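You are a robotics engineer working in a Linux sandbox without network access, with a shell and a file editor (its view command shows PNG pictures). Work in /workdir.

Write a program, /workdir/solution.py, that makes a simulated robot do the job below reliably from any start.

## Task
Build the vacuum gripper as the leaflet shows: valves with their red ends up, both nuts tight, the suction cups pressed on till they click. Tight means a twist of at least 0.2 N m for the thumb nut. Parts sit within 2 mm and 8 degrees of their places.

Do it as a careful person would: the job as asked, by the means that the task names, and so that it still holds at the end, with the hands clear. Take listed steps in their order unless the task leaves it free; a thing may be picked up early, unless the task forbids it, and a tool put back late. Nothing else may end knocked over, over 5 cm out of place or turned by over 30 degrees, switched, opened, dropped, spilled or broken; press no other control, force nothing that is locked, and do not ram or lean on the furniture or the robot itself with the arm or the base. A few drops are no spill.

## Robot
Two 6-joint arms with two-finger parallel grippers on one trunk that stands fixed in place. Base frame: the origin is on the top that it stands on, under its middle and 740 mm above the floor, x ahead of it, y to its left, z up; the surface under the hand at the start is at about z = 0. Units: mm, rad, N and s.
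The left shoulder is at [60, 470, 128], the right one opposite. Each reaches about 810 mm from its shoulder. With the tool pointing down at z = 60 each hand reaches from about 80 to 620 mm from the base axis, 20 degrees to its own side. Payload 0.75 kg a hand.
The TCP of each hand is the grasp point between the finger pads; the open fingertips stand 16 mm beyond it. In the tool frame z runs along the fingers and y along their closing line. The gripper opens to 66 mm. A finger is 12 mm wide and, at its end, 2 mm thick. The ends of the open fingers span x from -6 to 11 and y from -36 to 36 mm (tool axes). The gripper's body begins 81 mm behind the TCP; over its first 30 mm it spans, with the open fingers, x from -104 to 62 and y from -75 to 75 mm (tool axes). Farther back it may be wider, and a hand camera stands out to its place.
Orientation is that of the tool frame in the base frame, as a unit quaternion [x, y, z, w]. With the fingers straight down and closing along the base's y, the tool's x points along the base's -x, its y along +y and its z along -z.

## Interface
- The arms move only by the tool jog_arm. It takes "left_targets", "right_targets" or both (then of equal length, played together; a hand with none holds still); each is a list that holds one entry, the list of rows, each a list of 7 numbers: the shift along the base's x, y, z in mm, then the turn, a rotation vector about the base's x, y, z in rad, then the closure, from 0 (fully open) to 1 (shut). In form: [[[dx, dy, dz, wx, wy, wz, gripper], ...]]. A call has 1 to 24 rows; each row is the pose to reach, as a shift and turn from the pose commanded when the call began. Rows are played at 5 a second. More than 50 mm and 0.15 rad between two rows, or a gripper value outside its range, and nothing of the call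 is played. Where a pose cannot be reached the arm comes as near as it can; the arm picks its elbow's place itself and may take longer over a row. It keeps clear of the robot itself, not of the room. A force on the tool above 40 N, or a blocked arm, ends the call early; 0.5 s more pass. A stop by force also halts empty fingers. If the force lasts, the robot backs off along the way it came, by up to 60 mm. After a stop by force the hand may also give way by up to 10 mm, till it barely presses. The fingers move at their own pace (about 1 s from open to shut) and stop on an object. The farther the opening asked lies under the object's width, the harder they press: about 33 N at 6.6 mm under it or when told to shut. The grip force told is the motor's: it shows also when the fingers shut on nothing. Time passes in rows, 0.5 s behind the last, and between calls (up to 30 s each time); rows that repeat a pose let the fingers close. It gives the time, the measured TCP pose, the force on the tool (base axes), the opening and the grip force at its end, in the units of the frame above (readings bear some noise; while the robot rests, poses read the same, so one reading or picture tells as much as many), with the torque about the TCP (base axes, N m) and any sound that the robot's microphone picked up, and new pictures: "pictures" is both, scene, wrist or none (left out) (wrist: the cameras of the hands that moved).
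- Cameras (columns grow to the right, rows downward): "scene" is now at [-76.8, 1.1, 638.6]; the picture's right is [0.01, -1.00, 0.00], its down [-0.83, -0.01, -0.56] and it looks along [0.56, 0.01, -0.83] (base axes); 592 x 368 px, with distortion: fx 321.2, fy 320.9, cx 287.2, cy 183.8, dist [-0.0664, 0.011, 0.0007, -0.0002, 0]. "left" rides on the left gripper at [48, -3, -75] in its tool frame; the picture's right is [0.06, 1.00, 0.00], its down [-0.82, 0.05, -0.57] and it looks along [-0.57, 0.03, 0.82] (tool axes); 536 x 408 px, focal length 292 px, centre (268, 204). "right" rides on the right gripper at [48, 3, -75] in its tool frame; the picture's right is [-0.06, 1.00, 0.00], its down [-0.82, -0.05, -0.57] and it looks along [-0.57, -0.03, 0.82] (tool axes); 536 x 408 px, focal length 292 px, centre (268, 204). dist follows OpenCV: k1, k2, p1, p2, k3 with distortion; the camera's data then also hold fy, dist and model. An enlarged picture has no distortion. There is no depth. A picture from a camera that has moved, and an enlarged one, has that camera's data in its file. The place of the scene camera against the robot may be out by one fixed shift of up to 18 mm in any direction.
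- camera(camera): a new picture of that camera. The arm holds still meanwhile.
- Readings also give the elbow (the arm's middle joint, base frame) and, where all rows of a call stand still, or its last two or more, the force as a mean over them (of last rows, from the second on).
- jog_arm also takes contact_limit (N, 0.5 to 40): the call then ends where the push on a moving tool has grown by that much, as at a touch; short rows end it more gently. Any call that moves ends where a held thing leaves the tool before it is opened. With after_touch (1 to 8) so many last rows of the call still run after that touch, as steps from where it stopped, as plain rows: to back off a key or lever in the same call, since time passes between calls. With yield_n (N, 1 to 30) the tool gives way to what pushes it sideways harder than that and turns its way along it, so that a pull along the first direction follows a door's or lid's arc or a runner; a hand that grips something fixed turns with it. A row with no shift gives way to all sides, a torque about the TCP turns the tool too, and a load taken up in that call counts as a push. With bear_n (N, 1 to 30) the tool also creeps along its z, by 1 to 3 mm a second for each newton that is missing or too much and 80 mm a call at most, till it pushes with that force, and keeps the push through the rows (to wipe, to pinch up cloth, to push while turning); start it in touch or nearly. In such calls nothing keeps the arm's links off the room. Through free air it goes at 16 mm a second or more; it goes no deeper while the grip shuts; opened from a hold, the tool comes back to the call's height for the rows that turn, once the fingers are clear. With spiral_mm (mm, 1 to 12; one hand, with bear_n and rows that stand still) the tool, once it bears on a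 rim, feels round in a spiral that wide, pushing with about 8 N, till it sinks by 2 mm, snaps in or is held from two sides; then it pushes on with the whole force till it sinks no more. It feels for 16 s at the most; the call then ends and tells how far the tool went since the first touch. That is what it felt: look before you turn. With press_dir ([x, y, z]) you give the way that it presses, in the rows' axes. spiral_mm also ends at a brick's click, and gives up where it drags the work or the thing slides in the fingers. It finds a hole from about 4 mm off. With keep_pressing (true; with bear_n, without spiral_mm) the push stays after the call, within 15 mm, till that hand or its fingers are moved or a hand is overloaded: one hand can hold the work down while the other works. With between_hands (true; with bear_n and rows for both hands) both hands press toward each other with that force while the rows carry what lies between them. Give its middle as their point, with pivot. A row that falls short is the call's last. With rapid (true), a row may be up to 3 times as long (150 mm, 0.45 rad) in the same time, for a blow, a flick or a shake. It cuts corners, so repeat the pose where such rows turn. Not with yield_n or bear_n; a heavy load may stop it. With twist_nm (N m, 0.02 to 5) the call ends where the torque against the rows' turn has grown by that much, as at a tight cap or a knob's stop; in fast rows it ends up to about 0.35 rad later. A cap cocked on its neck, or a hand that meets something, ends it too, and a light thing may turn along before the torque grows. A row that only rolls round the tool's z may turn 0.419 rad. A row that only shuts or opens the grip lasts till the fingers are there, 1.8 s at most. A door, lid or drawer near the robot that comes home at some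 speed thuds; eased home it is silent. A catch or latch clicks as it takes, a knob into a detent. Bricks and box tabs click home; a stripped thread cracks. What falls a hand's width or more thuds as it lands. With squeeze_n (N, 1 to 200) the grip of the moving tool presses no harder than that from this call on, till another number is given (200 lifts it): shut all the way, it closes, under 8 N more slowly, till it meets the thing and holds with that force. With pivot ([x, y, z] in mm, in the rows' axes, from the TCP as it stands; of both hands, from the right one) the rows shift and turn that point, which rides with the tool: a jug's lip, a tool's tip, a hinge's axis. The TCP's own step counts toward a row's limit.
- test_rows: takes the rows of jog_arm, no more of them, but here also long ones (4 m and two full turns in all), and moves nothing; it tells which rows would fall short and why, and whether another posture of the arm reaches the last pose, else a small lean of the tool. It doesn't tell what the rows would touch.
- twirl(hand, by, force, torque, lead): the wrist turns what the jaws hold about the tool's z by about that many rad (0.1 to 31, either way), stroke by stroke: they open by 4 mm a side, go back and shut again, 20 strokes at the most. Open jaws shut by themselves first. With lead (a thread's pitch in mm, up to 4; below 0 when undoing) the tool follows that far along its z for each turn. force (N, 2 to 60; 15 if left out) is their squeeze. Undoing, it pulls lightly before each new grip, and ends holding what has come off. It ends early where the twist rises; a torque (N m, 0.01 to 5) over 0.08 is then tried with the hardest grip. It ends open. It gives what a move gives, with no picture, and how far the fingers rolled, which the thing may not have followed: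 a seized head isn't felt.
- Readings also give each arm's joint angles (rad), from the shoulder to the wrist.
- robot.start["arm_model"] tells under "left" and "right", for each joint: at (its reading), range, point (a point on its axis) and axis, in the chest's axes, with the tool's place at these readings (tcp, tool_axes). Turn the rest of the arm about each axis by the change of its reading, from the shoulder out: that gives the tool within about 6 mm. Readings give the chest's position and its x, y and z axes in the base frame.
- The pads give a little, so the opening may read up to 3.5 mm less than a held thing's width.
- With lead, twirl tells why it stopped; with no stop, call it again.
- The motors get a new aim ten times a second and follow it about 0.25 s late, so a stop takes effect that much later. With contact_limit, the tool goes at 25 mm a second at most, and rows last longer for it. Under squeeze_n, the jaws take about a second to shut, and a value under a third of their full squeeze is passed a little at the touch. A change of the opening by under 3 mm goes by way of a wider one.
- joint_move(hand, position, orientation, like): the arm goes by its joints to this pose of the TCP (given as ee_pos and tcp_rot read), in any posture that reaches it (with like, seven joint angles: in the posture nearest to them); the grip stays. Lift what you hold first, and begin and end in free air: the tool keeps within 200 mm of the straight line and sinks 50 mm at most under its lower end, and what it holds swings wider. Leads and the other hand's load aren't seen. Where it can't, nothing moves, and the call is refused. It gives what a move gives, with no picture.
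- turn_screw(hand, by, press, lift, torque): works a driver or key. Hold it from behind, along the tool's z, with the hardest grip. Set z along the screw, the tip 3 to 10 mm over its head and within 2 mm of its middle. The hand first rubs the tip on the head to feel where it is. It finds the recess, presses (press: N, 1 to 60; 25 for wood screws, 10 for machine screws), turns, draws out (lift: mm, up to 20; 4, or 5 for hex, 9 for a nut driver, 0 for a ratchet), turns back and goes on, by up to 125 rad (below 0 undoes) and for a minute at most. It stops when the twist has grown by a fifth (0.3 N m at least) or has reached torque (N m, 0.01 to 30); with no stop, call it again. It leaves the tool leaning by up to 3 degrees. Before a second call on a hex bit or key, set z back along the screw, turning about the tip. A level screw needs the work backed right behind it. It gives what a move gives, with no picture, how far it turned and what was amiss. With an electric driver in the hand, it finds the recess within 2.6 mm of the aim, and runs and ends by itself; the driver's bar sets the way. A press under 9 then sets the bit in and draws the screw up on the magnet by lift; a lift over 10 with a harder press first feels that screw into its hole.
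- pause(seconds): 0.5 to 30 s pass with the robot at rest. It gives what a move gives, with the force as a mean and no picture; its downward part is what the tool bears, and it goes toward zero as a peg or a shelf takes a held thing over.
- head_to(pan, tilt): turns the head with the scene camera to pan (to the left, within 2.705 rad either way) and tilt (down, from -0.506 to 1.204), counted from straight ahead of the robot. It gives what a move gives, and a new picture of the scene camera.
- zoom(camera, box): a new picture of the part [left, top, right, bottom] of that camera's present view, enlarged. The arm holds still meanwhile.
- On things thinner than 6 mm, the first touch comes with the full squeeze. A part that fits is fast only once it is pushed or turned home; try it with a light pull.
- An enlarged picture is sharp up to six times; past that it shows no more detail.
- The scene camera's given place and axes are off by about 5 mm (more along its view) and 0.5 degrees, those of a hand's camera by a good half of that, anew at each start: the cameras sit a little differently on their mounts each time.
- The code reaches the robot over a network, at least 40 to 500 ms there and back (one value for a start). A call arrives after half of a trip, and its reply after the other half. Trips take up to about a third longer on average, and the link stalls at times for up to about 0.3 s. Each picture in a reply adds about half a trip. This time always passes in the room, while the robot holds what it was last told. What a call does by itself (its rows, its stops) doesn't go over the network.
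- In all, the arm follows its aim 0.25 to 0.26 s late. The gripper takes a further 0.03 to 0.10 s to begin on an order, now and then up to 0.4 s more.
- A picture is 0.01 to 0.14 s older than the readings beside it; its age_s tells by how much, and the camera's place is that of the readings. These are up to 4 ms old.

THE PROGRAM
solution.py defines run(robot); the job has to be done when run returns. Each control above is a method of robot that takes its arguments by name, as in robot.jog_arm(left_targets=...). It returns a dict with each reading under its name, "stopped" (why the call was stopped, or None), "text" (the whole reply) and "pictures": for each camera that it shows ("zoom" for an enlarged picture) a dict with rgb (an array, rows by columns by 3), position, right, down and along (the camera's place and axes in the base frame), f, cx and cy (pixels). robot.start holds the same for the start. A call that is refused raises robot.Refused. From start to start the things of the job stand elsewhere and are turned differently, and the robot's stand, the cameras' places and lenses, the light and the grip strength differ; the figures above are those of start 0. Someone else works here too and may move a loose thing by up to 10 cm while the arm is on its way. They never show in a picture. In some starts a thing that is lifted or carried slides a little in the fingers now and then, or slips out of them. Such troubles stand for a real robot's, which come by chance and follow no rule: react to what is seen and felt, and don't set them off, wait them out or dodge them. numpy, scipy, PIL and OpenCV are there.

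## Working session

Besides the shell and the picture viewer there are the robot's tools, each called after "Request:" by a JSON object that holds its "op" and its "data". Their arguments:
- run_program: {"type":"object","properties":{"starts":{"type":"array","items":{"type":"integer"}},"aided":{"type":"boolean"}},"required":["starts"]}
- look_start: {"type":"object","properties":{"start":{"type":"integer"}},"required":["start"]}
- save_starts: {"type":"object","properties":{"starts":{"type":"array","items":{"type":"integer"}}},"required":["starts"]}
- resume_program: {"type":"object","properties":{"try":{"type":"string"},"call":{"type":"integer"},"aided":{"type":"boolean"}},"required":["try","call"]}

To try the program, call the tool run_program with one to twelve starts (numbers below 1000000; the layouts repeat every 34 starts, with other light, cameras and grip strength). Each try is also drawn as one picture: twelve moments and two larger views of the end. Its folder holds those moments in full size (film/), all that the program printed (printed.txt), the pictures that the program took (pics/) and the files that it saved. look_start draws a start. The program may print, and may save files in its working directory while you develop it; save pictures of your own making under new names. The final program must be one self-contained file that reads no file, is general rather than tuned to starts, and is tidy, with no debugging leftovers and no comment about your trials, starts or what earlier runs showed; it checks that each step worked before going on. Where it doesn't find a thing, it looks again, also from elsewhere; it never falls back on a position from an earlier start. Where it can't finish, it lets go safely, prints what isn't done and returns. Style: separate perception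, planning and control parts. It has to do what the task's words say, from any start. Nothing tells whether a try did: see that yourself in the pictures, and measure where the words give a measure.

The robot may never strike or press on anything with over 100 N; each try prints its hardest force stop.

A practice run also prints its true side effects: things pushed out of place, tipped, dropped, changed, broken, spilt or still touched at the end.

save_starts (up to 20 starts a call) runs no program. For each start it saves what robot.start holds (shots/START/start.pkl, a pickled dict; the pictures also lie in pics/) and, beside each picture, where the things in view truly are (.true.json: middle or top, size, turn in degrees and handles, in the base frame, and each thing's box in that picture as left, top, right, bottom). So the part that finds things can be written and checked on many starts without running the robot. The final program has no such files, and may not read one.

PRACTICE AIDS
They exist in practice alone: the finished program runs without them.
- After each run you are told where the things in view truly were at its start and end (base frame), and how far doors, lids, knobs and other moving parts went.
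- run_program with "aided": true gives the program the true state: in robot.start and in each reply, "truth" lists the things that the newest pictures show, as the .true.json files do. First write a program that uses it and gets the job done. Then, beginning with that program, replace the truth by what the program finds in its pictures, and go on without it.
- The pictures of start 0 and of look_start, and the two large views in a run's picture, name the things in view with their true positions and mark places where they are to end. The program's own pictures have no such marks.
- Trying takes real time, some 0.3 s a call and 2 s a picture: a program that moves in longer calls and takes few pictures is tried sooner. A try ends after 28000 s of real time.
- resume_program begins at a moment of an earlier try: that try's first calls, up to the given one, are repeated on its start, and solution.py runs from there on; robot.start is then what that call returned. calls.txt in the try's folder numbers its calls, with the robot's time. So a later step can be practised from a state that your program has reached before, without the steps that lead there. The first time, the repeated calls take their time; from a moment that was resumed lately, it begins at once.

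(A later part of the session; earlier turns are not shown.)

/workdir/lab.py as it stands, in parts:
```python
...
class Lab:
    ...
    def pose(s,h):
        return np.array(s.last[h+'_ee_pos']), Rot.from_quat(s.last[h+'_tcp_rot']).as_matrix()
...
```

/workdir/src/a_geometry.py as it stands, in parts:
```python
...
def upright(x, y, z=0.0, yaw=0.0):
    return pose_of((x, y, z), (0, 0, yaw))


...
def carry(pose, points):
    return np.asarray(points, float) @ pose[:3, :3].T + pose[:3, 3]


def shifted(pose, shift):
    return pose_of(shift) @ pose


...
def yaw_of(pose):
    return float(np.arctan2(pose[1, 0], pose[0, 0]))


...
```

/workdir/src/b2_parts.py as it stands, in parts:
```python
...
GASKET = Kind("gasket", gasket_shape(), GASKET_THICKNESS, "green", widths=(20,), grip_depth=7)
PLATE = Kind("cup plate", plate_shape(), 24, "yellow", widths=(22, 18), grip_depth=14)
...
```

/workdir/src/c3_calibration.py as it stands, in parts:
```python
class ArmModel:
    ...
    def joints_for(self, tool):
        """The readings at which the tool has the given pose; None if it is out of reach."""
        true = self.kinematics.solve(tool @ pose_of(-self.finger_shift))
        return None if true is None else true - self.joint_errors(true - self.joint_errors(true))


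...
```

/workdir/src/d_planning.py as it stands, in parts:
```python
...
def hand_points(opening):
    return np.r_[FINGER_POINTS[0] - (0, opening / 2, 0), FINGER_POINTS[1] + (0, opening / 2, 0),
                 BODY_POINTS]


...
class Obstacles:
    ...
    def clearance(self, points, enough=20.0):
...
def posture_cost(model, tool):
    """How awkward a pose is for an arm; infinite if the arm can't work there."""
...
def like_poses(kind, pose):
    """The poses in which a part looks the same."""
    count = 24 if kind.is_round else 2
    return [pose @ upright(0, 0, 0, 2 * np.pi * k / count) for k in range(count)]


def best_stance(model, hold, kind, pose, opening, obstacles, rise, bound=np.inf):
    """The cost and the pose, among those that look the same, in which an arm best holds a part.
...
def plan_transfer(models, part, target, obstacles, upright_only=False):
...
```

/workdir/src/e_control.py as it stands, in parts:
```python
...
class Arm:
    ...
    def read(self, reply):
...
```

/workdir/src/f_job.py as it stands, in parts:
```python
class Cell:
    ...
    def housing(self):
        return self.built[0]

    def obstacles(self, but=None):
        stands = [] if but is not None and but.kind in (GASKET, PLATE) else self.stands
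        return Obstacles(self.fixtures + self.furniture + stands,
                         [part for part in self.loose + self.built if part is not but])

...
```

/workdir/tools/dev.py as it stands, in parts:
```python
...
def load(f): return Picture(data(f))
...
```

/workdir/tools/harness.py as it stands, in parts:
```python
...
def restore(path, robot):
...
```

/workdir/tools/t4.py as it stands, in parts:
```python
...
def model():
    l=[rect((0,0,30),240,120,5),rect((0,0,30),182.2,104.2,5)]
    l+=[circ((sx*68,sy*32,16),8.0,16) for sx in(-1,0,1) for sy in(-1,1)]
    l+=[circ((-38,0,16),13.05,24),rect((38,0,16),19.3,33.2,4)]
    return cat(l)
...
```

```bash
cd /workdir && cat src/c3_calibration.py src/d_planning.py src/e_control.py
```

```text
class ArmModel:
    """Where the hand and its camera truly are at given joint readings.

    `errors` holds, in units of their likely size, the joints' offsets, their give under the
    arm's weight, and the shift and turn of the camera on its mount.
    """
    LIKELY = np.r_[[0.03] * 6, 0.003, 0.003, 0.02, 0.02, [3.0] * 3, [0.005] * 3]

    def __init__(self, kinematics, read_mount):
        self.kinematics = kinematics
        self.read_mount = read_mount
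        self.errors = np.zeros(len(self.LIKELY))
        self.fingers_at = None

    def joint_errors(self, joints):
        errors = self.errors * self.LIKELY
        return errors[:6] + np.r_[0, errors[6:10], 0] * self.kinematics.weight_torques(joints)

    @property
    def mount(self):
        """The camera's pose on the last link."""
        errors = (self.errors * self.LIKELY)[10:]
        return pose_of(self.read_mount[:3, 3] + errors[:3],
                       pose_of(turn=errors[3:])[:3, :3] @ self.read_mount[:3, :3])

    @property
    def finger_shift(self):
        """The grasp point on the last link, as the camera shows it."""
        return np.zeros(3) if self.fingers_at is None else carry(self.mount, self.fingers_at)

    def last_link(self, joints):
        return self.kinematics.forward(joints + self.joint_errors(joints))

    def camera(self, joints):
        return self.last_link(joints) @ self.mount

    def tool(self, joints):
        return self.last_link(joints) @ pose_of(self.finger_shift)

    def joints_for(self, tool):
        """The readings at which the tool has the given pose; None if it is out of reach."""
        true = self.kinematics.solve(tool @ pose_of(-self.finger_shift))
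        return None if true is None else true - self.joint_errors(true - self.joint_errors(true))


def find_fingers(picture, model, opening):
    """Where the grasp point lies in the hand camera's frame; None if the fingers are unclear."""
    view = inverse(model.mount) @ pose_of(model.finger_shift)
    shape = Shape(finger_ends(opening))
    picture = copy.copy(picture)
    picture.covered = np.zeros_like(picture.covered)
    picture.covered[int(picture.project(carry(view, (0, 0, -18)))[1]):] = 1
    spread = np.array([5, 5, 5, 1e-4, 1e-4, 1e-4])
    for reach in (8, 4):
        fit = fit_shape(picture, shape, view, spread, DARK, reach, grain=0.6)
        view = fit.view
    return view[:3, 3] if fit.share > 0.4 else None


def whitening(fit, camera):
    """Weights for the shift and turn by which a camera pose misses the one that a fit gives."""
    body = camera @ fit.view
    lever = np.cross(np.eye(3), camera[:3, 3] - body[:3, 3])
    to_camera = np.block([[np.eye(3), lever.T], [np.zeros((3, 3)), np.eye(3)]]) @ np.kron(
        np.eye(2), body[:3, :3])
    scatter = to_camera @ np.linalg.inv(fit.information) @ to_camera.T
    return np.linalg.cholesky(np.linalg.inv(scatter + np.diag([0.4] * 3 + [0.002] * 3) ** 2)).T


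def calibrate(models, sightings, housing):
    """Sets the arms' errors from sightings (model, joints, fit) of the housing, and gives the
    housing's pose. `housing` is where the scene camera puts it."""
    weights = [whitening(fit, model.camera(joints)) for model, joints, fit in sightings]

    def housing_at(values):
        return upright(*(housing[:2, 3] + 12 * values[:2]), 0, yaw_of(housing) + 0.02 * values[2])

    def misses(values):
        for model, errors in zip(models, np.split(values[3:], len(models))):
            model.errors = errors
        pose = housing_at(values)
        return np.concatenate([values] + [
            weight @ difference(model.camera(joints), pose @ inverse(fit.view))
            for (model, joints, fit), weight in zip(sightings, weights)])

    start = np.concatenate([np.zeros(3)] + [model.errors for model in models])
    values = least_squares(misses, start, loss="soft_l1", f_scale=3.0, max_nfev=12).x
    misses(values)
    return housing_at(values)


# ======================================================================================
# Planning
# ======================================================================================

FINGERS_DOWN = np.diag([-1.0, 1.0, -1.0])
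LONGEST_STRETCH = 0.982     # of the straight arm
HOVER = 30.0                # of the fingertips over a part before they take it
FINGER_GAP = 7.0            # on each side of a part that the fingers come down on


def tool_down(position, yaw, tilt=0.0):
    """The fingers point down and close across `yaw`; a tilt makes them point along it."""
    return pose_of(position, about_z(yaw) @ FINGERS_DOWN @ about_y(-tilt))


def surface_points(corners, spacing):
    """Points on the edges and across the faces of a convex body."""
    corners = np.asarray(corners, float)
    points = [corners]
    for triangle in ConvexHull(corners).simplices:
        for start, end in itertools.combinations(corners[triangle], 2):
            points.append(np.linspace(start, end, int(length(end - start) / spacing) + 2))
    points = np.concatenate(points)
    return points[np.unique(np.round(points / spacing * 2), axis=0, return_index=True)[1]]


FINGER_POINTS = [surface_points(corners, 6.0) for corners in whole_fingers(0.0)]
BODY_POINTS = np.concatenate([surface_points(corners, 20.0)
                              for corners in (*HAND_BODY, HAND_CAMERA)])


def hand_points(opening):
    return np.r_[FINGER_POINTS[0] - (0, opening / 2, 0), FINGER_POINTS[1] + (0, opening / 2, 0),
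                 BODY_POINTS]


def load_points(kind, held):
    """Points on a part with the pose `held` in the tool's frame."""
    spacing = 8.0 if kind in SMALL_PARTS else 16.0
    corners = np.concatenate([solid.corners for solid in kind.shape.solids])
    return carry(held, surface_points(corners[ConvexHull(corners).vertices], spacing))


class Obstacles:
    """The bodies that a hand has to keep off."""

    def __init__(self, shapes, parts):
        self.bodies = [(solid, np.eye(4)) for shape in shapes for solid in shape.solids]
        self.bodies += [(solid, inverse(part.pose)) for part in parts
                        for solid in part.kind.shape.solids]

    def clearance(self, points, enough=20.0):
        least = min(enough, points[:, 2].min() + 5)
        for solid, to_body in self.bodies:
            middle = (solid.middle - to_body[:3, 3]) @ to_body[:3, :3]
            near = points[np.square(points - middle).sum(axis=1) < (solid.radius + enough) ** 2]
            if len(near):
                least = min(least, solid.distance(carry(to_body, near)).min())
        return least


def posture_cost(model, tool):
    """How awkward a pose is for an arm; infinite if the arm can't work there."""
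    kinematics, joints = model.kinematics, model.joints_for(tool)
    if joints is None or joints[4] < 0.3 or (
            np.minimum(joints - kinematics.limits[:, 0], kinematics.limits[:, 1] - joints).min()
            < 0.12):
        return np.inf
    stretch = np.cos((joints[2] - kinematics.bend) / 2)
    if stretch > LONGEST_STRETCH:
        return np.inf
    return 30 * max(stretch - 0.92, 0) + 0.15 * abs(joints[5]) + 0.5 * abs(joints[3])


@dataclass
class Hold:
    """One way to hold a kind of part: the tool's pose in the part's frame."""
    tool: np.ndarray
    width: float
    tilt: float


def holds_for(kind, upright_only=False):
    tilts = [0.0] if upright_only else np.radians([0, 8, 16, 24, 32])
    if not kind.is_round:
        tilts = np.unique(np.r_[tilts, np.negative(tilts)])
    for (index, width), tilt in itertools.product(enumerate(kind.widths), tilts):
        tips = tool_down((0, 0, kind.height - kind.grip_depth), np.pi / 2 * (1 - index), tilt)
        aside = (0 if upright_only else PAD_MIDDLE) - 4 * np.sin(tilt)
        yield Hold(tips @ pose_of((-aside, 0, -FINGERTIP)), width, tilt)


def like_poses(kind, pose):
    """The poses in which a part looks the same."""
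    count = 24 if kind.is_round else 2
    return [pose @ upright(0, 0, 0, 2 * np.pi * k / count) for k in range(count)]


def best_stance(model, hold, kind, pose, opening, obstacles, rise, bound=np.inf):
    """The cost and the pose, among those that look the same, in which an arm best holds a part.
    The hand must also be able to rise from there."""
    points = hand_points(opening)
    options = []
    for like in like_poses(kind, pose):
        tool = like @ hold.tool
        cost = posture_cost(model, shifted(tool, (0, 0, rise)))
        if cost < bound:
            options.append((cost + posture_cost(model, tool), like, tool))
    best = (bound, None)
    for cost, like, tool in sorted(options, key=lambda option: option[0]):
        if cost >= best[0]:
            break
        room = obstacles.clearance(carry(tool, points))
        cost += 0.08 * max(20 - room, 0) + max(5 - room, 0) + (50 if room < 1 else 0)
        if cost < best[0]:
            best = (cost, like)
    return best if best[1] is not None else (np.inf, None)


@dataclass
class Transfer:
    """An arm takes a part from one pose to another in one hold."""
    cost: float
    arm: str = None
    hold: Hold = None
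    source: np.ndarray = None
    target: np.ndarray = None


def plan_transfer(models, part, target, obstacles, upright_only=False):
    best = Transfer(np.inf)
    kind = part.kind
    for name, model in models.items():
        for hold in sorted(holds_for(kind, upright_only), key=lambda hold: abs(hold.tilt)):
            cost = 4 * abs(hold.tilt)
            placing, at_target = best_stance(model, hold, kind, target, hold.width + 8, obstacles,
                                             25, best.cost - cost)
            if at_target is None:
                continue
            picking, at_source = best_stance(
                model, hold, kind, part.pose, hold.width + 2 * FINGER_GAP, obstacles,
                HOVER + kind.grip_depth, best.cost - cost - placing)
            if at_source is not None:
                best = Transfer(cost + placing + picking, name, hold, at_source, at_target)
    return best


def between(start, end, share):
    change = share * difference(end, start)
    return pose_of(start[:3, 3] + change[:3], pose_of(turn=change[3:])[:3, :3] @ start[:3, :3])


def within_reach(model, tool):
    """The joints for a pose, drawn in toward the shoulder as far as the arm's length needs."""
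    inward = unit((model.kinematics.shoulder - tool[:3, 3]) * (1, 1, 0))
    for distance in range(0, 400, 4):
        joints = model.joints_for(shifted(tool, distance * inward))
        if joints is not None and np.cos((joints[2] - model.kinematics.bend) / 2) < 0.992:
            return joints
    raise Setback("a pose lies beyond the arm's reach")


def straight_path(model, start, goal, step, turn_step=0.1):
    """Joints along a straight line of the tool."""
    change = difference(goal, start)
    count = int(max(length(change[:3]) / step, length(change[3:]) / turn_step)) + 1
    return [within_reach(model, between(start, goal, k / count)) for k in range(1, count + 1)]


def plan_route(model, joints, goal, points, obstacles, step):
    """Joints along a way that rises, crosses over everything and comes down on the goal.
    `points` lie on the hand and on what it holds."""
    start = model.tool(joints)
    hangs = max(pose[2, 3] - carry(pose, points)[:, 2].min() for pose in (start, goal))
    best = (-np.inf, None)
    for level, draw_in in itertools.product((65, 85, 110, 150), (0, 60, 140)):
        tops = [shifted(pose, (0, 0, max(level + hangs - pose[2, 3], 0))) for pose in (start, goal)]
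        first, last = (within_reach(model, top) for top in tops)
        count = int(max(length(tops[1][:3, 3] - tops[0][:3, 3]) / step * 1.2,
                        abs(last - first).max() / 0.1)) + 1
        across = []
        for share in np.linspace(0, 1, count + 1):
            pose = model.tool(first + share * (last - first))
            inward = unit((model.kinematics.shoulder - pose[:3, 3]) * (1, 1, 0))
            pose[:3, 3] += draw_in * np.sin(np.pi * share) * inward
            pose[2, 3] = tops[0][2, 3] + share * (tops[1][2, 3] - tops[0][2, 3])
            across.append(pose)
        room = min(obstacles.clearance(carry(pose, points)) for pose in across)
        if room > best[0] + 1:
            best = (room, tops, across)
        if room >= 17:
            break
    _, tops, across = best
    return (straight_path(model, start, tops[0], step)
            + [within_reach(model, pose) for pose in across]
            + [within_reach(model, tops[1])] + straight_path(model, tops[1], goal, 0.6 * step))


class Setback(Exception):
    """A step has not gone as planned."""


# ======================================================================================
# Control
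# ======================================================================================

class Arm:
    """Moves one arm to true poses, making up for the friction and the sag of its joints."""
    MOST_ROWS = 24

    def __init__(self, robot, name):
        self.robot, self.name = robot, name
        start = robot.start
        self.kinematics = Kinematics(start["arm_model"][name], np.array(start[f"{name}_ee_pos"]))
        self.read(start)
        camera = Picture(start["pictures"][name]).read_pose
        self.model = ArmModel(self.kinematics, inverse(self.kinematics.forward(self.joints)) @ camera)
        self.slack = np.zeros(6)    # -1 to 1: how far each joint's friction is wound up
        self.closure = 0.0

    def read(self, reply):
        joints = self.kinematics.from_reading(reply[f"{self.name}_joint angles"])
        jacobian = self.kinematics.jacobian(joints)[:3]
        miss = reply[f"{self.name}_ee_pos"] - self.kinematics.forward(joints)[:3, 3]
        self.joints = joints + jacobian.T @ np.linalg.solve(jacobian @ jacobian.T + 1e5 * np.eye(3),
                                                            miss)
        self.opening = reply[f"{self.name}_gripper_width"]
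        self.reply = reply
        return reply

    @property
    def tool(self):
        return self.model.tool(self.joints)

    def _sag_and_play(self, joints):
        load = self.kinematics.weight_torques(joints)
        return (-0.0022 * load * (0, 1, 1, 0, 0, 0),
                np.array([0.002, 0.004 + 0.0014 * abs(load[1]), 0.008, 0.0023, 0.003, 0.0023]))

    def _aim(self, joints, slack):
        sag, play = self._sag_and_play(joints)
        return joints + sag + play * slack

    def jog(self, rows, **options):
        rows = [[*map(float, row), float(self.closure)] for row in rows]
        return self.read(self.robot.jog_arm(**{f"{self.name}_targets": [rows]}, **options))

    def follow(self, path, **options):
        """Goes along a list of joint readings. Gives the reason if it was stopped."""
        origin = aim = self._aim(self.joints, self.slack)
        aims, joints, slack = [], self.joints, self.slack
        for point in path:
            slack = np.clip(slack + (point - joints) / 0.001, -1, 1)
            goal = self._aim(point, slack)
            step = difference(self.kinematics.forward(goal), self.kinematics.forward(aim))
            count = int(max(length(step[:3]) / 46, length(step[3:]) / 0.135)) + 1
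            aims += list(np.linspace(aim, goal, count + 1)[1:])
            aim, joints = goal, point
        for batch in np.array_split(aims, -(-len(aims) // self.MOST_ROWS)):
            base = self.kinematics.forward(origin)
            reply = self.jog([difference(self.kinematics.forward(aim), base) for aim in batch],
                             **options)
            origin = batch[-1]
            if reply["stopped"]:
                self.slack = np.zeros(6)
                return reply["stopped"]
        sag, play = self._sag_and_play(self.joints)
        self.slack = np.clip(0.5 * slack + 0.5 * (origin - sag - self.joints) / play, -1, 1)
        return None

    def move(self, goal, step=15.0, **options):
        """Goes straight to a pose of the tool, by `step` mm a row."""
        return self.follow(straight_path(self.model, self.tool, goal, step), **options)

    def miss(self, goal):
        """How far the tool is off a pose: sideways, upward and in angle."""
        change = difference(self.tool, goal)
        return length(change[:2]), change[2], length(change[3:])

    def settle(self, goal, sideways=0.7, upward=1.5):
        """Corrects the tool's pose until it is near enough to the goal."""
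        for _ in range(4):
            side, up, angle = self.miss(goal)
            if side < sideways and abs(up) < upward and angle < 0.008:
                break
            self.move(goal, 8.0)

    def open_to(self, opening):
        self.closure = float(np.clip(1 - opening / FULL_OPENING, 0, 1))
        self.jog([np.zeros(6)])

    def shut(self, force):
        self.closure = 1.0
        self.jog([np.zeros(6)], squeeze_n=float(force))

    def look(self):
        """A picture of the hand's camera, with the fingers left out."""
        picture = Picture(self.robot.camera(camera=self.name)["pictures"][self.name])
        picture.pose = self.model.camera(self.joints)
        picture.cover(Shape(whole_fingers(self.opening + 1)), self.tool,
                      22 if self.model.fingers_at is None else 4)
        return picture

    def hide_in(self, picture):
        """Leaves the arm out of a picture of another camera."""
        picture.cover(Shape(bulk=(*whole_fingers(self.opening), *HAND_BODY, HAND_CAMERA)),
                      self.tool, 8)
        _, _, points = self.kinematics.links(self.joints)
        cube = block(0, 0, 80, 80, -40, 40)
        picture.cover(Shape(bulk=[np.r_[cube + points[k], cube + points[k + 1]] for k in (1, 2)]),
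                      np.eye(4))
```

```bash
cd /workdir && cat src/f_job.py exp.py tools/harness.py tools/dev.py build.sh tools/mont.py; cat runs/009_start1/log.txt | tail -30; tail -8 runs/009_start1/calls.txt | cut -c1-300
```

```text
class Cell:
    """The robot with all that it knows about the bench."""
    PARKING = 245.0, 0.2, 280.0     # of each hand: distance from its shoulder, bearing, height

    def __init__(self, robot):
        self.robot = robot
        self.arms = {name: Arm(robot, name) for name in ("left", "right")}
        self.models = {name: arm.model for name, arm in self.arms.items()}
        self.parked = set()
        self.scene_correction = np.eye(4)
        self.scene = None
        self.fixtures = [Shape(bulk=[turned([(55, 0), (55, 60)], count=12),
                                     np.r_[ring(0, 0, 0, 35, 12), ring(-40, 0, 600, 35, 12)]])]
        for arm in self.arms.values():
            x, y, _ = arm.kinematics.shoulder
            self.fixtures.append(Shape(bulk=[turned([(105, 0), (105, 20)], x, y, 8),
                                             turned([(70, 0), (70, 170)], x, y, 12)]))
        self.furniture, self.stands = [], []
        self.loose, self.built = [], []

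    # ---- what is where

    @property
    def housing(self):
        return self.built[0]

    def obstacles(self, but=None):
        stands = [] if but is not None and but.kind in (GASKET, PLATE) else self.stands
        return Obstacles(self.fixtures + self.furniture + stands,
                         [part for part in self.loose + self.built if part is not but])

    def zoom_scene(self, box):
        box = np.clip(box, 0, np.tile(self.scene.size, 2))
        picture = Picture(self.robot.zoom(camera="scene", box=box.tolist())["pictures"]["zoom"])
        picture.pose = self.scene_correction @ picture.read_pose
        return picture

    def survey(self):
        """Parks the arms and takes stock of the bench with the scene camera."""
        for arm in self.arms.values():
            self.park(arm)
        if self.scene is None:
            self.scene = Picture(self.robot.head_to(pan=0.0, tilt=1.0)["pictures"]["scene"])
        width, height = self.scene.size
        picture = stitched([self.zoom_scene(np.array([x, y, x + 0.44, y + 0.44])
                                            * (width, height, width, height))
                            for x in (0.07, 0.47) for y in (0.13, 0.52)])
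        picture.pose = self.scene_correction @ picture.read_pose
        found = survey_bench(picture, (GASKET, PLATE, HOUSING))
        self.furniture, self.stands = found.furniture, found.stands
        self.built = [found.large.pop(HOUSING)]
        self.loose = list(found.large.values()) + found.small
        return picture

    def calibrate(self):
        """Shows the housing to both hands from several sides, to learn their true poses."""
        view = self.scene_correction @ self.scene.read_pose
        view = inverse(view) @ self.housing.pose
        self.housing.pose = levelled(self.housing.pose)
        shots = []
        for arm in self.arms.values():
            middle = carry(self.housing.pose, (0, 0, RIM_LEVEL))
            outward = middle - arm.kinematics.shoulder
            bearing = np.arctan2(outward[1], outward[0])
            for yaw, tilt, distance in ((0, 0.45, 130), (-1.5, 0.1, 110), (0, 0, 90),
                                        (1.5, 0, 90), (0.7, -0.3, 110)):
                pose = tool_down(middle, bearing + yaw, tilt) @ pose_of((0, 0, -distance))
                self.travel(arm, pose)
                shots.append((arm, arm.joints, arm.look()))
            self.park(arm)
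        for extent in (60, 15):
            sightings = []
            for arm, joints, picture in shots:
                picture.pose = arm.model.camera(joints)
                fit = find_near(picture, HOUSING, self.housing.pose, extent)
                trace("calib", arm.name, fit.matched, fit.visible)
                if is_sure(fit, 150):
                    sightings.append((arm.model, joints, fit))
            self.housing.pose = calibrate(list(self.models.values()), sightings, self.housing.pose)
        for arm in self.arms.values():
            spots = [find_fingers(picture, arm.model, FULL_OPENING)
                     for owner, _, picture in shots if owner is arm]
            arm.model.fingers_at = np.median([spot for spot in spots if spot is not None], axis=0)
            trace("errors", arm.model.errors * arm.model.LIKELY * np.r_[[57] * 6, [1e3] * 4, 1, 1, 1, [57] * 3], arm.model.finger_shift)
        correction = self.housing.pose @ inverse(view) @ inverse(self.scene.read_pose)
        change = correction @ inverse(self.scene_correction)
        self.scene_correction = correction
        for part in self.loose:
            part.pose = change @ part.pose

    # ---- moving about

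    def travel(self, arm, goal, part=None, held=None, step=40.0):
        for other in self.arms.values():
            if other is not arm and self.scene is not None:
                self.park(other)
        points = hand_points(arm.opening)
        if part is not None:
            points = np.r_[points, load_points(part.kind, held)]
        self.parked.discard(arm.name)
        stopped = arm.follow(plan_route(arm.model, arm.joints, goal, points, self.obstacles(part),
                                        step))
        if stopped:
            raise Setback(f"the {arm.name} arm was stopped: {stopped}")

    def park(self, arm):
        if arm.name not in self.parked:
            distance, bearing, height = self.PARKING
            x, y, _ = arm.kinematics.shoulder
            bearing *= -np.sign(y)
            self.travel(arm, tool_down((x + distance * np.cos(bearing),
                                        y + distance * np.sin(bearing), height), bearing))
            self.parked.add(arm.name)


def spread_of(kind):
    return np.array([2, 1, 2, .03, .03, 1e-3 if kind.is_round else .03])

def fetch(cell, part, plan):
    kind = part.kind; arm = cell.arms[plan.arm]; hold = plan.hold
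    trace(kind.name, "plan", plan.cost, plan.arm, plan.hold.tilt, plan.hold.width, part.pose[:3, 3])
    arm.closure = 0.0
    cell.travel(arm, shifted(plan.source @ hold.tool, (0, 0, HOVER + kind.grip_depth)))
    pic = arm.look()
    if kind in SMALL_PARTS:
        seen = min(find_small(pic, kind), key=lambda p: length(p.middle - part.middle))
        yaw = yaw_of(plan.source) + (0 if kind.is_round else wrap(yaw_of(seen.pose) - yaw_of(plan.source), np.pi))
        pose = upright(*seen.pose[:3, 3], yaw)
        fit = fit_shape(pic, kind.shape, pic.view_of(pose), np.array([3, 3, 2, .005, .005, 1e-3 if kind.is_round else .2]), kind.tint, 6, grain=kind.grain)
    else:
        fit = find_near(pic, kind, plan.source, 20)
    show("pick " + kind.name, pic, (kind.shape, fit.view))
    pose = pic.pose @ fit.view
    trace(" fit", pose[:3, 3], np.degrees(lean_of(pose)), fit.matched, fit.visible)
    goal = pose @ hold.tool
    arm.closure = 1 - (hold.width + 2 * FINGER_GAP) / FULL_OPENING
    arm.move(shifted(goal, (0, 0, 18)))
    arm.settle(shifted(goal, (0, 0, 18)), 1.5, 4)
    arm.move(goal, 8)
    arm.settle(goal, 1.5, 1.2)
    held = inverse(arm.tool) @ pose
    arm.shut(200); trace(" shut", arm.opening, arm.reply[arm.name + "_finger_force"], np.array(arm.miss(goal)))
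    held[1, 3] = 0
    return arm, held

def in_hand(arm, kind, held, pic):
    fit = fit_shape(pic, kind.shape, pic.view_of(arm.tool @ held), spread_of(kind), kind.tint, 8, grain=kind.grain)
    new = inverse(arm.tool) @ pic.pose @ fit.view
    trace(" in hand", difference(new, held) * [1, 1, 1, 57, 57, 57], fit.matched, fit.visible, arm.opening)
    show("held " + kind.name, pic, (kind.shape, fit.view))
    return new

def scene_look(cell, arm):
    cell.scene.pose = cell.scene_correction @ cell.scene.read_pose
    px = cell.scene.pixel(carry(cell.housing.pose, block(0, 0, 270, 150, 0, 70)))
    pic = cell.zoom_scene(np.r_[px.min(0), px.max(0)])
    arm.hide_in(pic)
    return pic

def run(robot):
    robot = Counting(robot)
    cell = restore("/workdir/runs/008_start1/state_29.pkl", robot)
    D = [1, 1, 1, 57, 57, 57]
    for kind, z in ((GASKET, 30), (PLATE, 33)):
        part = next(p for p in cell.loose if p.kind is kind)
        plan = plan_transfer(cell.models, part, cell.housing.pose @ upright(0, 0, z), cell.obstacles(part))
        arm, held = fetch(cell, part, plan)
        target = plan.target
        arm.move(shifted(arm.tool, (0, 0, 30)), 8)
        held = in_hand(arm, kind, held, arm.look())
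        cell.travel(arm, shifted(target @ inverse(held), (0, 0, 47 - z + 14)), part, held, 25)
        held = in_hand(arm, kind, held, arm.look())
        for k in range(2):
            goal = target @ inverse(held)
            arm.settle(shifted(goal, (0, 0, 47 - z + 5))); trace(" hover", np.array(arm.miss(shifted(goal, (0, 0, 47 - z + 5)))))
            pic = scene_look(cell, arm)
            fit = fit_shape(pic, kind.shape, pic.view_of(arm.tool @ held), np.array([3, 3, 1.5, .01, .01, .02]), None, 7)
            P = pic.pose @ fit.view
            trace(" scene", difference(P, arm.tool @ held) * D, fit.matched, fit.visible, np.sqrt(np.diag(np.linalg.inv(fit.information))) * D)
            show("scene", pic, (kind.shape, fit.view))
            pic.cover(Shape(bulk=[block(0, 0, 240, 120, 0, 6)]), P, 3)
            hf = fit_shape(pic, HOUSING.shape, pic.view_of(cell.housing.pose), np.array([3, 3, .01, 1e-4, 1e-4, .02]), None, 5)
            trace(" housing", difference(pic.pose @ hf.view, cell.housing.pose) * D, hf.matched, hf.visible)
            held = inverse(arm.tool) @ P
        goal = target @ inverse(held)
        arm.settle(shifted(goal, (0, 0, 47 - z + 5)))
        for dz in (47 - z - 4, 3, -1):
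            arm.move(shifted(goal, (0, 0, dz)), 4); trace(" in", dz, np.array(arm.miss(goal)), arm.reply[arm.name + "_ft_force"], arm.opening)
        in_hand(arm, kind, held, arm.look())
        arm.open_to(plan.hold.width + 10)
        part.pose = target; cell.loose.remove(part); cell.built.append(part)
        arm.move(shifted(arm.tool, (0, 0, 45)))
        pic = scene_look(cell, arm); arm.look(); trace(" truth", truth_near(part))
        fit = fit_shape(pic, kind.shape, pic.view_of(target), np.array([3, 3, 3, .02, .02, .02]), None, 7)
        trace(" final", difference(pic.pose @ fit.view, target) * D, fit.matched, fit.visible)
        checkpoint(cell)


# ---- development harness
import os, pickle, time, traceback
np.set_printoptions(precision=2, suppress=True, linewidth=220)
LOG = open("log.txt", "w")
NOW = {"t": 0.0, "calls": 0, "truth": None, "pics": 0}


def trace(*what):
    print("%6.1f #%d" % (NOW["t"], NOW["calls"]), *[round(x, 2) if isinstance(x, float) else x for x in what], file=LOG, flush=True)


def show(name, picture, *things):
    im = picture.rgb.copy()
    for k, (shape, view) in enumerate(things):
        _, px, _ = projected_contour(picture, shape, view)
        for (u, v), ok in zip(px, picture.shows(px)):
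            if ok:
                im[int(v), int(u)] = [(255, 255, 0), (0, 255, 0), (255, 0, 255)][k % 3]
    cv2.imwrite("o_%04d_%s.jpg" % (NOW["calls"], name.replace(" ", "_")), im[..., ::-1], [cv2.IMWRITE_JPEG_QUALITY, 92])


class Counting:
    def __init__(self, robot):
        self._robot, self.start, self.Refused = robot, robot.start, robot.Refused

    def __getattr__(self, name):
        def call(**kw):
            r = getattr(self._robot, name)(**kw)
            NOW["calls"] += 1
            NOW["t"] = r.get("time_s", NOW["t"])
            NOW["truth"] = r.get("truth", NOW["truth"])
            extra = [l for l in r["text"].split("\n") if not l.startswith(("left_", "right_", "time_s", "chest", "head pan", "left joints", "right joints"))]
            if name not in ("camera", "zoom") and (extra or r["stopped"]):
                trace("   [%s]" % name, r["stopped"], " | ".join(extra)[:400])
            return r
        return call


class Saver(pickle.Pickler):
    def persistent_id(self, o):
        if isinstance(o, Counting): return "robot"
        if isinstance(o, Kind): return "kind:" + o.name
        if isinstance(o, type) and o.__name__ in globals() and globals()[o.__name__] is o and o.__module__ == Part.__module__: return "class:" + o.__name__


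def checkpoint(obj):
    with open("state_%d.pkl" % NOW["calls"], "wb") as f:
        Saver(f).dump((obj, NOW["calls"]))
    trace("checkpoint")


def restore(path, robot):
    class Loader(pickle.Unpickler):
        def persistent_load(self, p):
            if p == "robot": return robot
            if p.startswith("class:"): return globals()[p[6:]]
            return next(k for k in globals().values() if isinstance(k, Kind) and k.name == p[5:])
    obj, NOW["calls"] = Loader(open(path, "rb")).load()
    return obj


def truth_near(part):
    c = part.middle
    t = min(NOW["truth"] or [], key=lambda t: length(np.array(t["centre"]) - c), default=None)
    return None if t is None else (t["name"][:9], (np.array(t["centre"]) - c).round(1).tolist(), t["tilt"])
import sys,json,pickle,glob,time; sys.path.insert(0,'tools')
exec(''.join(open(f).read() for f in sorted(glob.glob('src/*.py'))))
trace=lambda *a:0; show=lambda *a:0
from PIL import Image
from mont import mont
np.set_printoptions(precision=2,suppress=True,linewidth=200)
def data(f):
    d=json.load(open(f.replace('.png','.json'))); d['rgb']=np.array(Image.open(f).convert('RGB')); return d
def load(f): return Picture(data(f))
def overlay(p,shape,view,col=(255,255,0),im=None,r=0):
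    im=p.rgb.copy() if im is None else im
    _,px,n=projected_contour(p,shape,view)
    for (u,v),ok in zip(px,p.shows(px)):
        if ok: cv2.circle(im,(int(u),int(v)),r,col,-1)
    return im
def true_pose(t):
    y=np.radians(t['yaw']); P=upright(*t['centre'][:2],t['foot_top_z'][0],y)
    return P@pose_of((0,-10,0)) if t['name']=='gripper housing' else P
#!/bin/bash
# dev build: src + harness + exp.py
cd /workdir; cat src/*.py tools/harness.py ${1:-exp.py} > solution.py; python -m py_compile solution.py
import sys, numpy as np
from PIL import Image, ImageDraw
def mont(files, out, cols=2, scale=1.0, labels=True):
    ims=[Image.open(f).convert('RGB') if isinstance(f,str) else Image.fromarray(f) for f in files]
    if scale!=1: ims=[i.resize((int(i.width*scale),int(i.height*scale)),Image.LANCZOS) for i in ims]
    w=max(i.width for i in ims); h=max(i.height for i in ims)
    rows=(len(ims)+cols-1)//cols
    M=Image.new('RGB',(w*cols,h*rows))
    d=ImageDraw.Draw(M)
    for k,i in enumerate(ims):
        M.paste(i,((k%cols)*w,(k//cols)*h))
        if labels and isinstance(files[k],str):
            p=files[k].split('/')
            d.text(((k%cols)*w+3,(k//cols)*h+3),(p[-3] if len(p)>2 else '')+' '+p[-1],fill=(255,255,0))
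    M.save(out)
if __name__=='__main__':
    mont(sys.argv[4:], sys.argv[1], int(sys.argv[2]), float(sys.argv[3]))
   0.0 #29 gasket plan 3.01 left -0.14 20 [289.45 256.22  12.1 ]
  67.1 #31  fit [289.49 256.38  14.99] 0.28 209 215
  71.6 #35  shut 19.1 32.8 [ 1.25 -0.62  0.  ]
  73.1 #37  in hand [-0.23 -0.06  0.2  -0.05 -0.32 -0.11] 107 112 19.1
  78.7 #39    [jog_arm] stopped in row 5 (left hand): the held thing left the tool; the commanded pose is now the measured one stopped in row 5 (left hand): the held thing left the tool; the commanded pose is now the measured one
32 68.3 s jog_arm
33 69.1 s jog_arm
34 70.4 s jog_arm
35 71.6 s jog_arm
36 73.1 s jog_arm
37 73.2 s camera
38 77.1 s jog_arm
39 78.7 s jog_arm
```

View /workdir/start0/pics/000_scene.png

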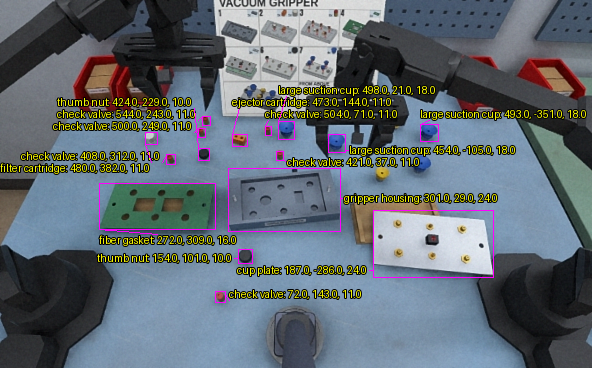

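```bash
cd /workdir && ls runs/009_start1 runs/009_start1/film runs/009_start1/pics | head -60 && python tools/mont.py v/a.png 2 1.0 runs/009_start1/o_0031*.jpg runs/009_start1/o_0037*.jpg
```

```text
runs/009_start1:
calls.txt
film
film.png
log.txt
o_0031_pick_gasket.jpg
o_0037_held_gasket.jpg
pics
printed.txt
solution.py

runs/009_start1/film:
00_0s.png
01_6s.png
02_15s.png
03_20s.png
04_29s.png
05_37s.png
06_51s.png
07_59s.png
08_67s.png
09_73s.png
10_79s.png
11_79s.png

runs/009_start1/pics:
041_left.json
041_left.png
048_left.json
048_left.png
```

View /workdir/v/a.png

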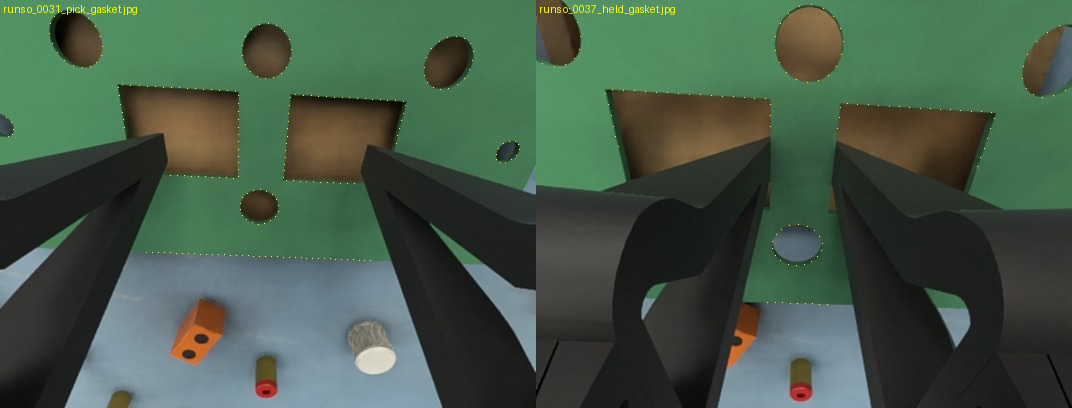

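```bash
cd /workdir && cat > /tmp/p.py <<'EOF'
import re
s=open('src/d_planning.py').read()
old=s[s.index("def best_stance("):s.index("@dataclass\nclass Transfer")]
new='''def best_stance(model, hold, kind, pose, opening, obstacles, rise, bound=np.inf, roll=None):
    """The cost and the pose, among those that look the same, in which an arm best holds a part.
    The hand must also be able to rise from there, and should need to turn little from `roll`."""
    points = hand_points(opening)
    options = []
    for like in like_poses(kind, pose):
        tool = like @ hold.tool
        cost = posture_cost(model, shifted(tool, (0, 0, rise)))
        if cost < bound:
            cost += posture_cost(model, tool)
            if roll is not None and cost < bound:
                cost += 0.2 * abs(model.joints_for(tool)[5] - roll)
            options.append((cost, like, tool))
    best = (bound, None)
    for cost, like, tool in sorted(options, key=lambda option: option[0]):
        if cost >= best[0]:
            break
        room = obstacles.clearance(carry(tool, points))
        cost += 0.08 * max(20 - room, 0) + max(5 - room, 0) + (50 if room < 1 else 0)
        if cost < best[0]:
            best = (cost, like)
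    return best if best[1] is not None else (np.inf, None)


'''
s=s.replace(old,new)
s=s.replace("HOVER + kind.grip_depth, best.cost - cost - placing)","HOVER + kind.grip_depth, best.cost - cost - placing,\n                model.joints_for(at_target @ hold.tool)[5])")
open('src/d_planning.py','w').write(s)
EOF
python /tmp/p.py && cat > /tmp/t.py <<'EOF'
import os; os.chdir('/workdir')
exec(open('tools/dev.py').read())
os.chdir('/tmp'); exec(open('/workdir/tools/harness.py').read()); os.chdir('/workdir')
cell=restore("/workdir/runs/008_start1/state_29.pkl", None)
print(cell.housing.pose[:3,3], np.degrees(yaw_of(cell.housing.pose)))
for kind,z in ((GASKET,30),(PLATE,33)):
    part=next(p for p in cell.loose if p.kind is kind)
    plan=plan_transfer(cell.models,part,cell.housing.pose@upright(0,0,z),cell.obstacles(part))
    m=cell.models[plan.arm]
    print(kind.name, part.pose[:3,3], np.degrees(yaw_of(part.pose)), plan.arm, plan.cost, plan.hold.tilt, plan.hold.width, m.joints_for(plan.source@plan.hold.tool), m.joints_for(plan.target@plan.hold.tool))
EOF
python /tmp/t.py; python tools/mont.py v/a.png 3 0.6 runs/009_start1/film/09* runs/009_start1/film/10* runs/009_start1/film/11*
```

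```text
[277.52 -39.37   0.  ] -90.03553781638091
gasket [289.45 256.22  12.1 ] 85.55371190737091 left 3.093007902708213 0.13962634015954636 20 [-0.79  0.04  2.28  0.1   0.72 -0.85] [-1.2   0.76  1.03  0.1   1.3  -1.26]
cup plate [ 341.65 -345.08   14.09] 83.54141479234852 right 0.5597462423242251 -0.0 18 [ 0.43  0.05  2.19 -0.02  0.91 -0.98] [ 1.11  0.53  1.38 -0.01  1.23 -0.42]
```

View /workdir/v/a.png

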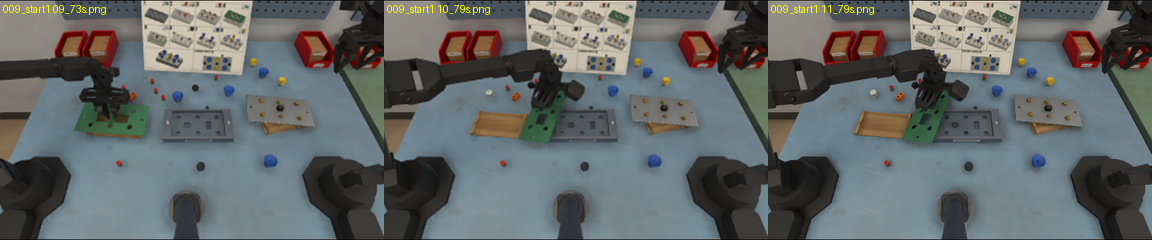

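```bash
cd /workdir && ./build.sh
```

```text
(no output)
```

Request:
{"op": "resume_program", "data": {"try": "008_start1", "call": 29, "aided": true}}

```text
start 1: the program crashed; ended at 74 s after 8 calls; force stops 0; side effects: none; picture: runs/010_start1/film.png
truly, at the start (base frame, mm): gripper housing middle [290.0, -40.0, 24.0], turned -90.0 degrees; check valve middle [139.0, 215.0, 11.0], turned -73.0 degrees; check valve middle [493.0, 141.0, 11.0], turned 61.0 degrees; check valve middle [457.0, 253.0, 11.0], turned -97.0 degrees; check valve middle [441.0, 121.0, 11.0], turned -138.0 degrees; check valve middle [513.0, -124.0, 11.0], turned 161.0 degrees; check valve middle [406.0, 90.0, 11.0], turned 14.0 degrees; filter cartridge middle [430.0, 321.0, 11.0], turned -108.0 degrees; ejector cartridge middle [412.0, 212.0, 11.0], turned 55.0 degrees; fiber gasket middle [291.0, 255.0, 16.0], turned -94.0 degrees; cup plate middle [344.0, -346.0, 26.0], turned -96.0 degrees; thumb nut middle [456.0, -36.0, 10.0], turned -131.0 degrees; thumb nut middle [130.0, -45.0, 10.0], turned -171.0 degrees; large suction cup middle [400.0, 33.0, 18.0], turned 171.0 degrees; large suction cup middle [140.0, -262.0, 18.0], turned 141.0 degrees; large suction cup middle [429.0, -164.0, 18.0], turned 86.0 degrees
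truly, at the end (base frame, mm): gripper housing middle [290.0, -40.0, 24.0], turned -90.0 degrees; check valve middle [139.0, 215.0, 11.0], turned -73.0 degrees; check valve middle [493.0, 141.0, 11.0], turned 61.0 degrees; check valve middle [457.0, 253.0, 11.0], turned -97.0 degrees; check valve middle [441.0, 121.0, 11.0], turned -138.0 degrees; check valve middle [513.0, -124.0, 11.0], turned 161.0 degrees; check valve middle [406.0, 90.0, 11.0], turned 14.0 degrees; ejector cartridge middle [412.0, 212.0, 11.0], turned 55.0 degrees; fiber gasket middle [291.0, 256.0, 16.0], turned -94.0 degrees; cup plate middle [344.0, -346.0, 26.0], turned -96.0 degrees; thumb nut middle [456.0, -36.0, 10.0], turned -131.0 degrees; thumb nut middle [130.0, -45.0, 10.0], turned -171.0 degrees; large suction cup middle [400.0, 33.0, 18.0], turned 171.0 degrees; large suction cup middle [140.0, -262.0, 18.0], turned 141.0 degrees; large suction cup middle [429.0, -164.0, 18.0], turned 86.0 degrees; large suction cup middle [531.0, -322.0, 18.0], turned -92.0 degrees
Traceback (most recent call last):
  File "solution.py", line 1468, in run
    cell.travel(arm, shifted(target @ inverse(held), (0, 0, 47 - z + 14)), part, held, 25)
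    ~~~~~~~~~~~^^^^^^^^^^^^^^^^^^^^^^^^^^^^^^^^^^^^^^^^^^^^^^^^^^^^^^^^^^^^^^^^^^^^^^^^^^^
  File "solution.py", line 1334, in travel
    raise Setback(f"the {arm.name} arm was stopped: {stopped}")
<run_path>.Setback: the left arm was stopped: stopped in row 1 (left hand): the held thing left the tool; the commanded pose is now the measured one
```

```bash
cd /workdir && cat runs/010_start1/log.txt; ls runs/010_start1/film; python tools/mont.py v/a.png 2 1.0 runs/010_start1/o_*.jpg runs/010_start1/film/10* runs/010_start1/film/11*
```

```text
   0.0 #29 gasket plan 3.09 left 0.14 20 [289.45 256.22  12.1 ]
  67.3 #31  fit [289.13 256.6   14.59] 0.23 208 214
  71.2 #34  shut 19.1 33.5 [ 0.81 -0.75  0.01]
  72.7 #36  in hand [-0.18 -0.65 -0.32  0.04  0.07 -0.12] 8 78 0.0
  73.8 #37    [jog_arm] stopped in row 1 (left hand): the held thing left the tool; the commanded pose is now the measured one stopped in row 1 (left hand): the held thing left the tool; the commanded pose is now the measured one
00_60s.png
01_60s.png
02_67s.png
03_67s.png
04_67s.png
05_67s.png
06_73s.png
07_73s.png
08_73s.png
09_73s.png
10_74s.png
11_74s.png
```

View /workdir/v/a.png

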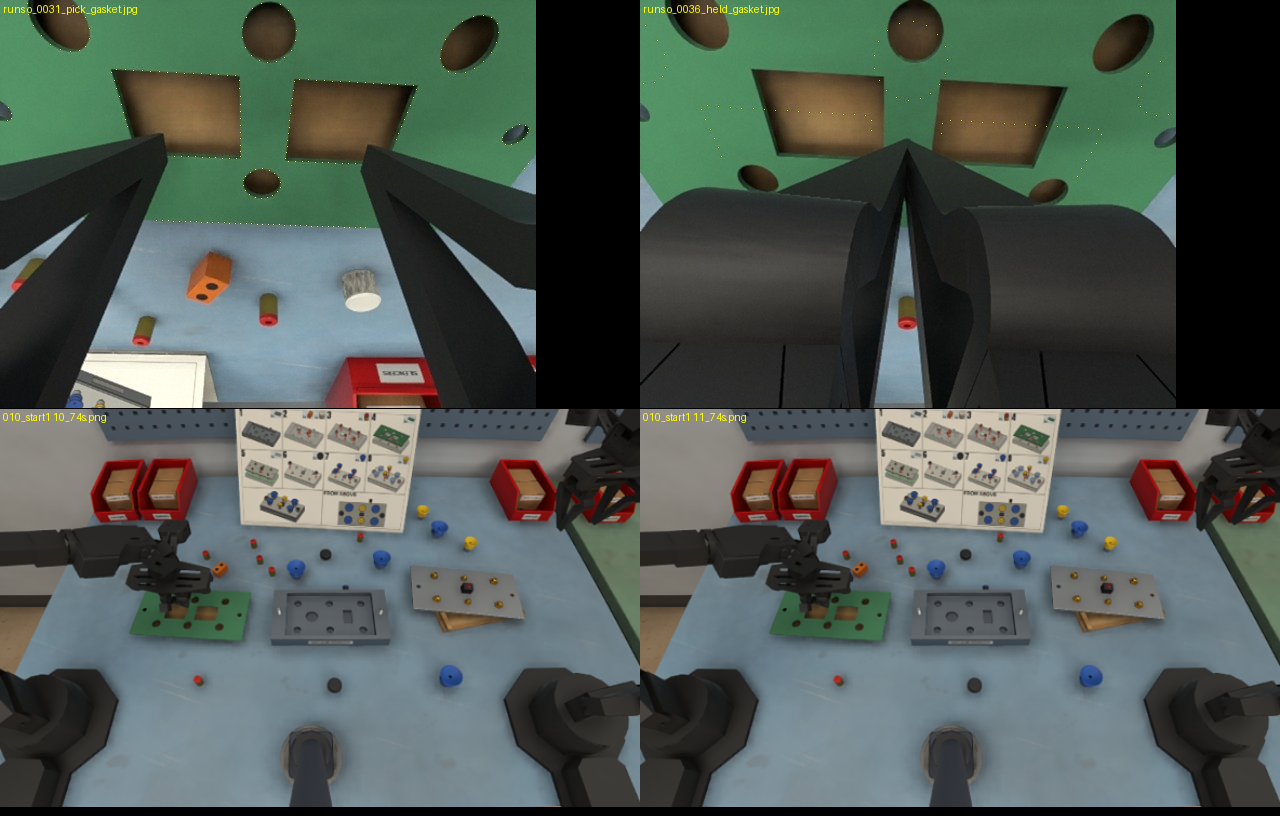

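```bash
cd /workdir && grep -E "in hand|shut" runs/008_start1/log.txt runs/008_start6/log.txt | cut -c1-200; python - <<'EOF'
import json,glob
f=sorted(glob.glob('/workdir/shots/1/pics/*scene*.true.json'))[0]
for t in json.load(open(f)):
    if t['name'] in('fiber gasket','cup plate','thumb nut','large suction cup'): print(t)
EOF
```

```text
runs/008_start1/log.txt:  79.8 #36  shut 30.8 32.8 [ 0.44 -1.29  0.01]
runs/008_start1/log.txt:  91.7 #40  in hand [ 0.3  -0.28  1.65  0.68 -2.47 -0.25] 108 108 30.8
runs/008_start1/log.txt:  93.6 #43  in hand [-0.01 -0.02 -0.02  0.12 -0.21 -0.1 ] 108 108 30.8
runs/008_start1/log.txt: 112.3 #57  shut 23.3 33.3 [ 1.07 -0.36  0.01]
runs/008_start1/log.txt: 116.6 #59  in hand [-0.71 -0.16 -0.37  0.15  0.08 -0.  ] 61 61 23.3
runs/008_start1/log.txt: 117.8 #61  in hand [ 0.02  0.02 -0.   -0.03  0.06  0.  ] 61 61 23.3
runs/008_start1/log.txt: 132.3 #73  shut 13.4 33.2 [ 0.64 -1.69  0.  ]
runs/008_start1/log.txt: 136.8 #75  in hand [-0.43 -0.1  -1.6   0.1   0.63  0.  ] 29 29 13.4
runs/008_start1/log.txt: 138.8 #78  in hand [ 0.12  0.03 -0.2   0.01  0.15  0.  ] 29 29 13.4
runs/008_start1/log.txt: 154.0 #90  shut 13.4 33.0 [ 0.52 -2.04  0.  ]
runs/008_start1/log.txt: 159.1 #92  in hand [ 0.39 -0.06 -0.58  0.13  0.57  0.  ] 30 30 13.4
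runs/008_start1/log.txt: 161.1 #95  in hand [ 0.06 -0.02 -0.14  0.21  0.09 -0.  ] 30 30 13.4
runs/008_start1/log.txt: 183.7 #110  shut 13.4 32.8 [ 0.97 -1.7   0.  ]
runs/008_start1/log.txt: 193.7 #113  in hand [ 0.34  0.04 -0.07 -0.17  0.24 -0.  ] 30 30 13.4
runs/008_start1/log.txt: 195.9 #116  in hand [ 0.04 -0.05 -0.08 -0.02  0.03 -0.  ] 30 30 13.4
runs/008_start6/log.txt:  88.3 #34  shut 30.9 30.2 [ 1.29 -0.89  0.  ]
runs/008_start6/log.txt:  92.3 #36  in hand [-0.8   0.27  0.12 -0.17 -3.21  0.18] 88 90 30.9
runs/008_start6/log.txt:  96.6 #40  in hand [-0.01  0.   -0.37 -0.08 -1.03 -0.03] 89 89 30.9
runs/008_start6/log.txt: 121.6 #55  shut 23.4 30.0 [ 1.18 -1.22  0.01]
runs/008_start6/log.txt: 127.1 #57  in hand [ 0.15 -0.22 -0.88  0.17 -0.01 -0.02] 55 62 23.4
runs/008_start6/log.txt: 132.3 #62  in hand [ 0.03  0.06 -0.03 -0.01  0.02  0.  ] 61 61 23.4Traceback (most recent call last):
  File "<stdin>", line 4, in <module>
TypeError: string indices must be integers, not 'str'
```

```bash
cd /workdir && python - <<'EOF'
import json,glob
f=sorted(glob.glob('/workdir/shots/1/pics/*scene*.true.json'))[0]
d=json.load(open(f)); print(d.keys())
seen=set()
for k,v in d.items():
    if isinstance(v,list):
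        for t in v:
            if isinstance(t,dict) and t['name'] not in seen: seen.add(t['name']); print(t)
EOF
```

```text
dict_keys(['time_s', 'things'])
{'name': 'gripper housing', 'centre': [290.0, -40.0, 24.0], 'size': [240.0, 140.0, 47.0], 'yaw': -90.0, 'tilt': 0, 'foot_top_z': [0.0, 47.0], 'box': [245, 159, 357, 217]}
{'name': 'check valve', 'centre': [139.0, 215.0, 11.0], 'size': [15.0, 15.0, 22.0], 'yaw': -73.0, 'tilt': 0, 'foot_top_z': [0.0, 22.0], 'box': [174, 247, 184, 257]}
{'name': 'filter cartridge', 'centre': [430.0, 321.0, 11.0], 'size': [25.0, 25.0, 22.0], 'yaw': -108.0, 'tilt': 0, 'foot_top_z': [0.0, 22.0], 'box': [149, 138, 162, 150]}
{'name': 'ejector cartridge', 'centre': [412.0, 212.0, 11.0], 'size': [18.0, 32.0, 22.0], 'yaw': 55.0, 'tilt': 0, 'foot_top_z': [0.0, 22.0], 'box': [189, 141, 204, 156]}
{'name': 'fiber gasket', 'centre': [291.0, 255.0, 16.0], 'size': [240.0, 120.0, 3.0], 'yaw': -94.0, 'tilt': 0, 'foot_top_z': [14.0, 17.0], 'box': [113, 165, 227, 215]}
{'name': 'cup plate', 'centre': [344.0, -346.0, 26.0], 'size': [240.0, 120.0, 24.0], 'yaw': -96.0, 'tilt': 0, 'foot_top_z': [14.0, 38.0], 'box': [372, 140, 478, 187]}
{'name': 'thumb nut', 'centre': [456.0, -36.0, 10.0], 'size': [27.0, 27.0, 20.0], 'yaw': -131.0, 'tilt': 0, 'foot_top_z': [0.0, 20.0], 'box': [289, 127, 300, 138]}
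{'name': 'large suction cup', 'centre': [400.0, 33.0, 18.0], 'size': [42.0, 40.0, 36.0], 'yaw': 171.0, 'tilt': 0, 'foot_top_z': [0.0, 36.0], 'box': [258, 137, 275, 156]}
```

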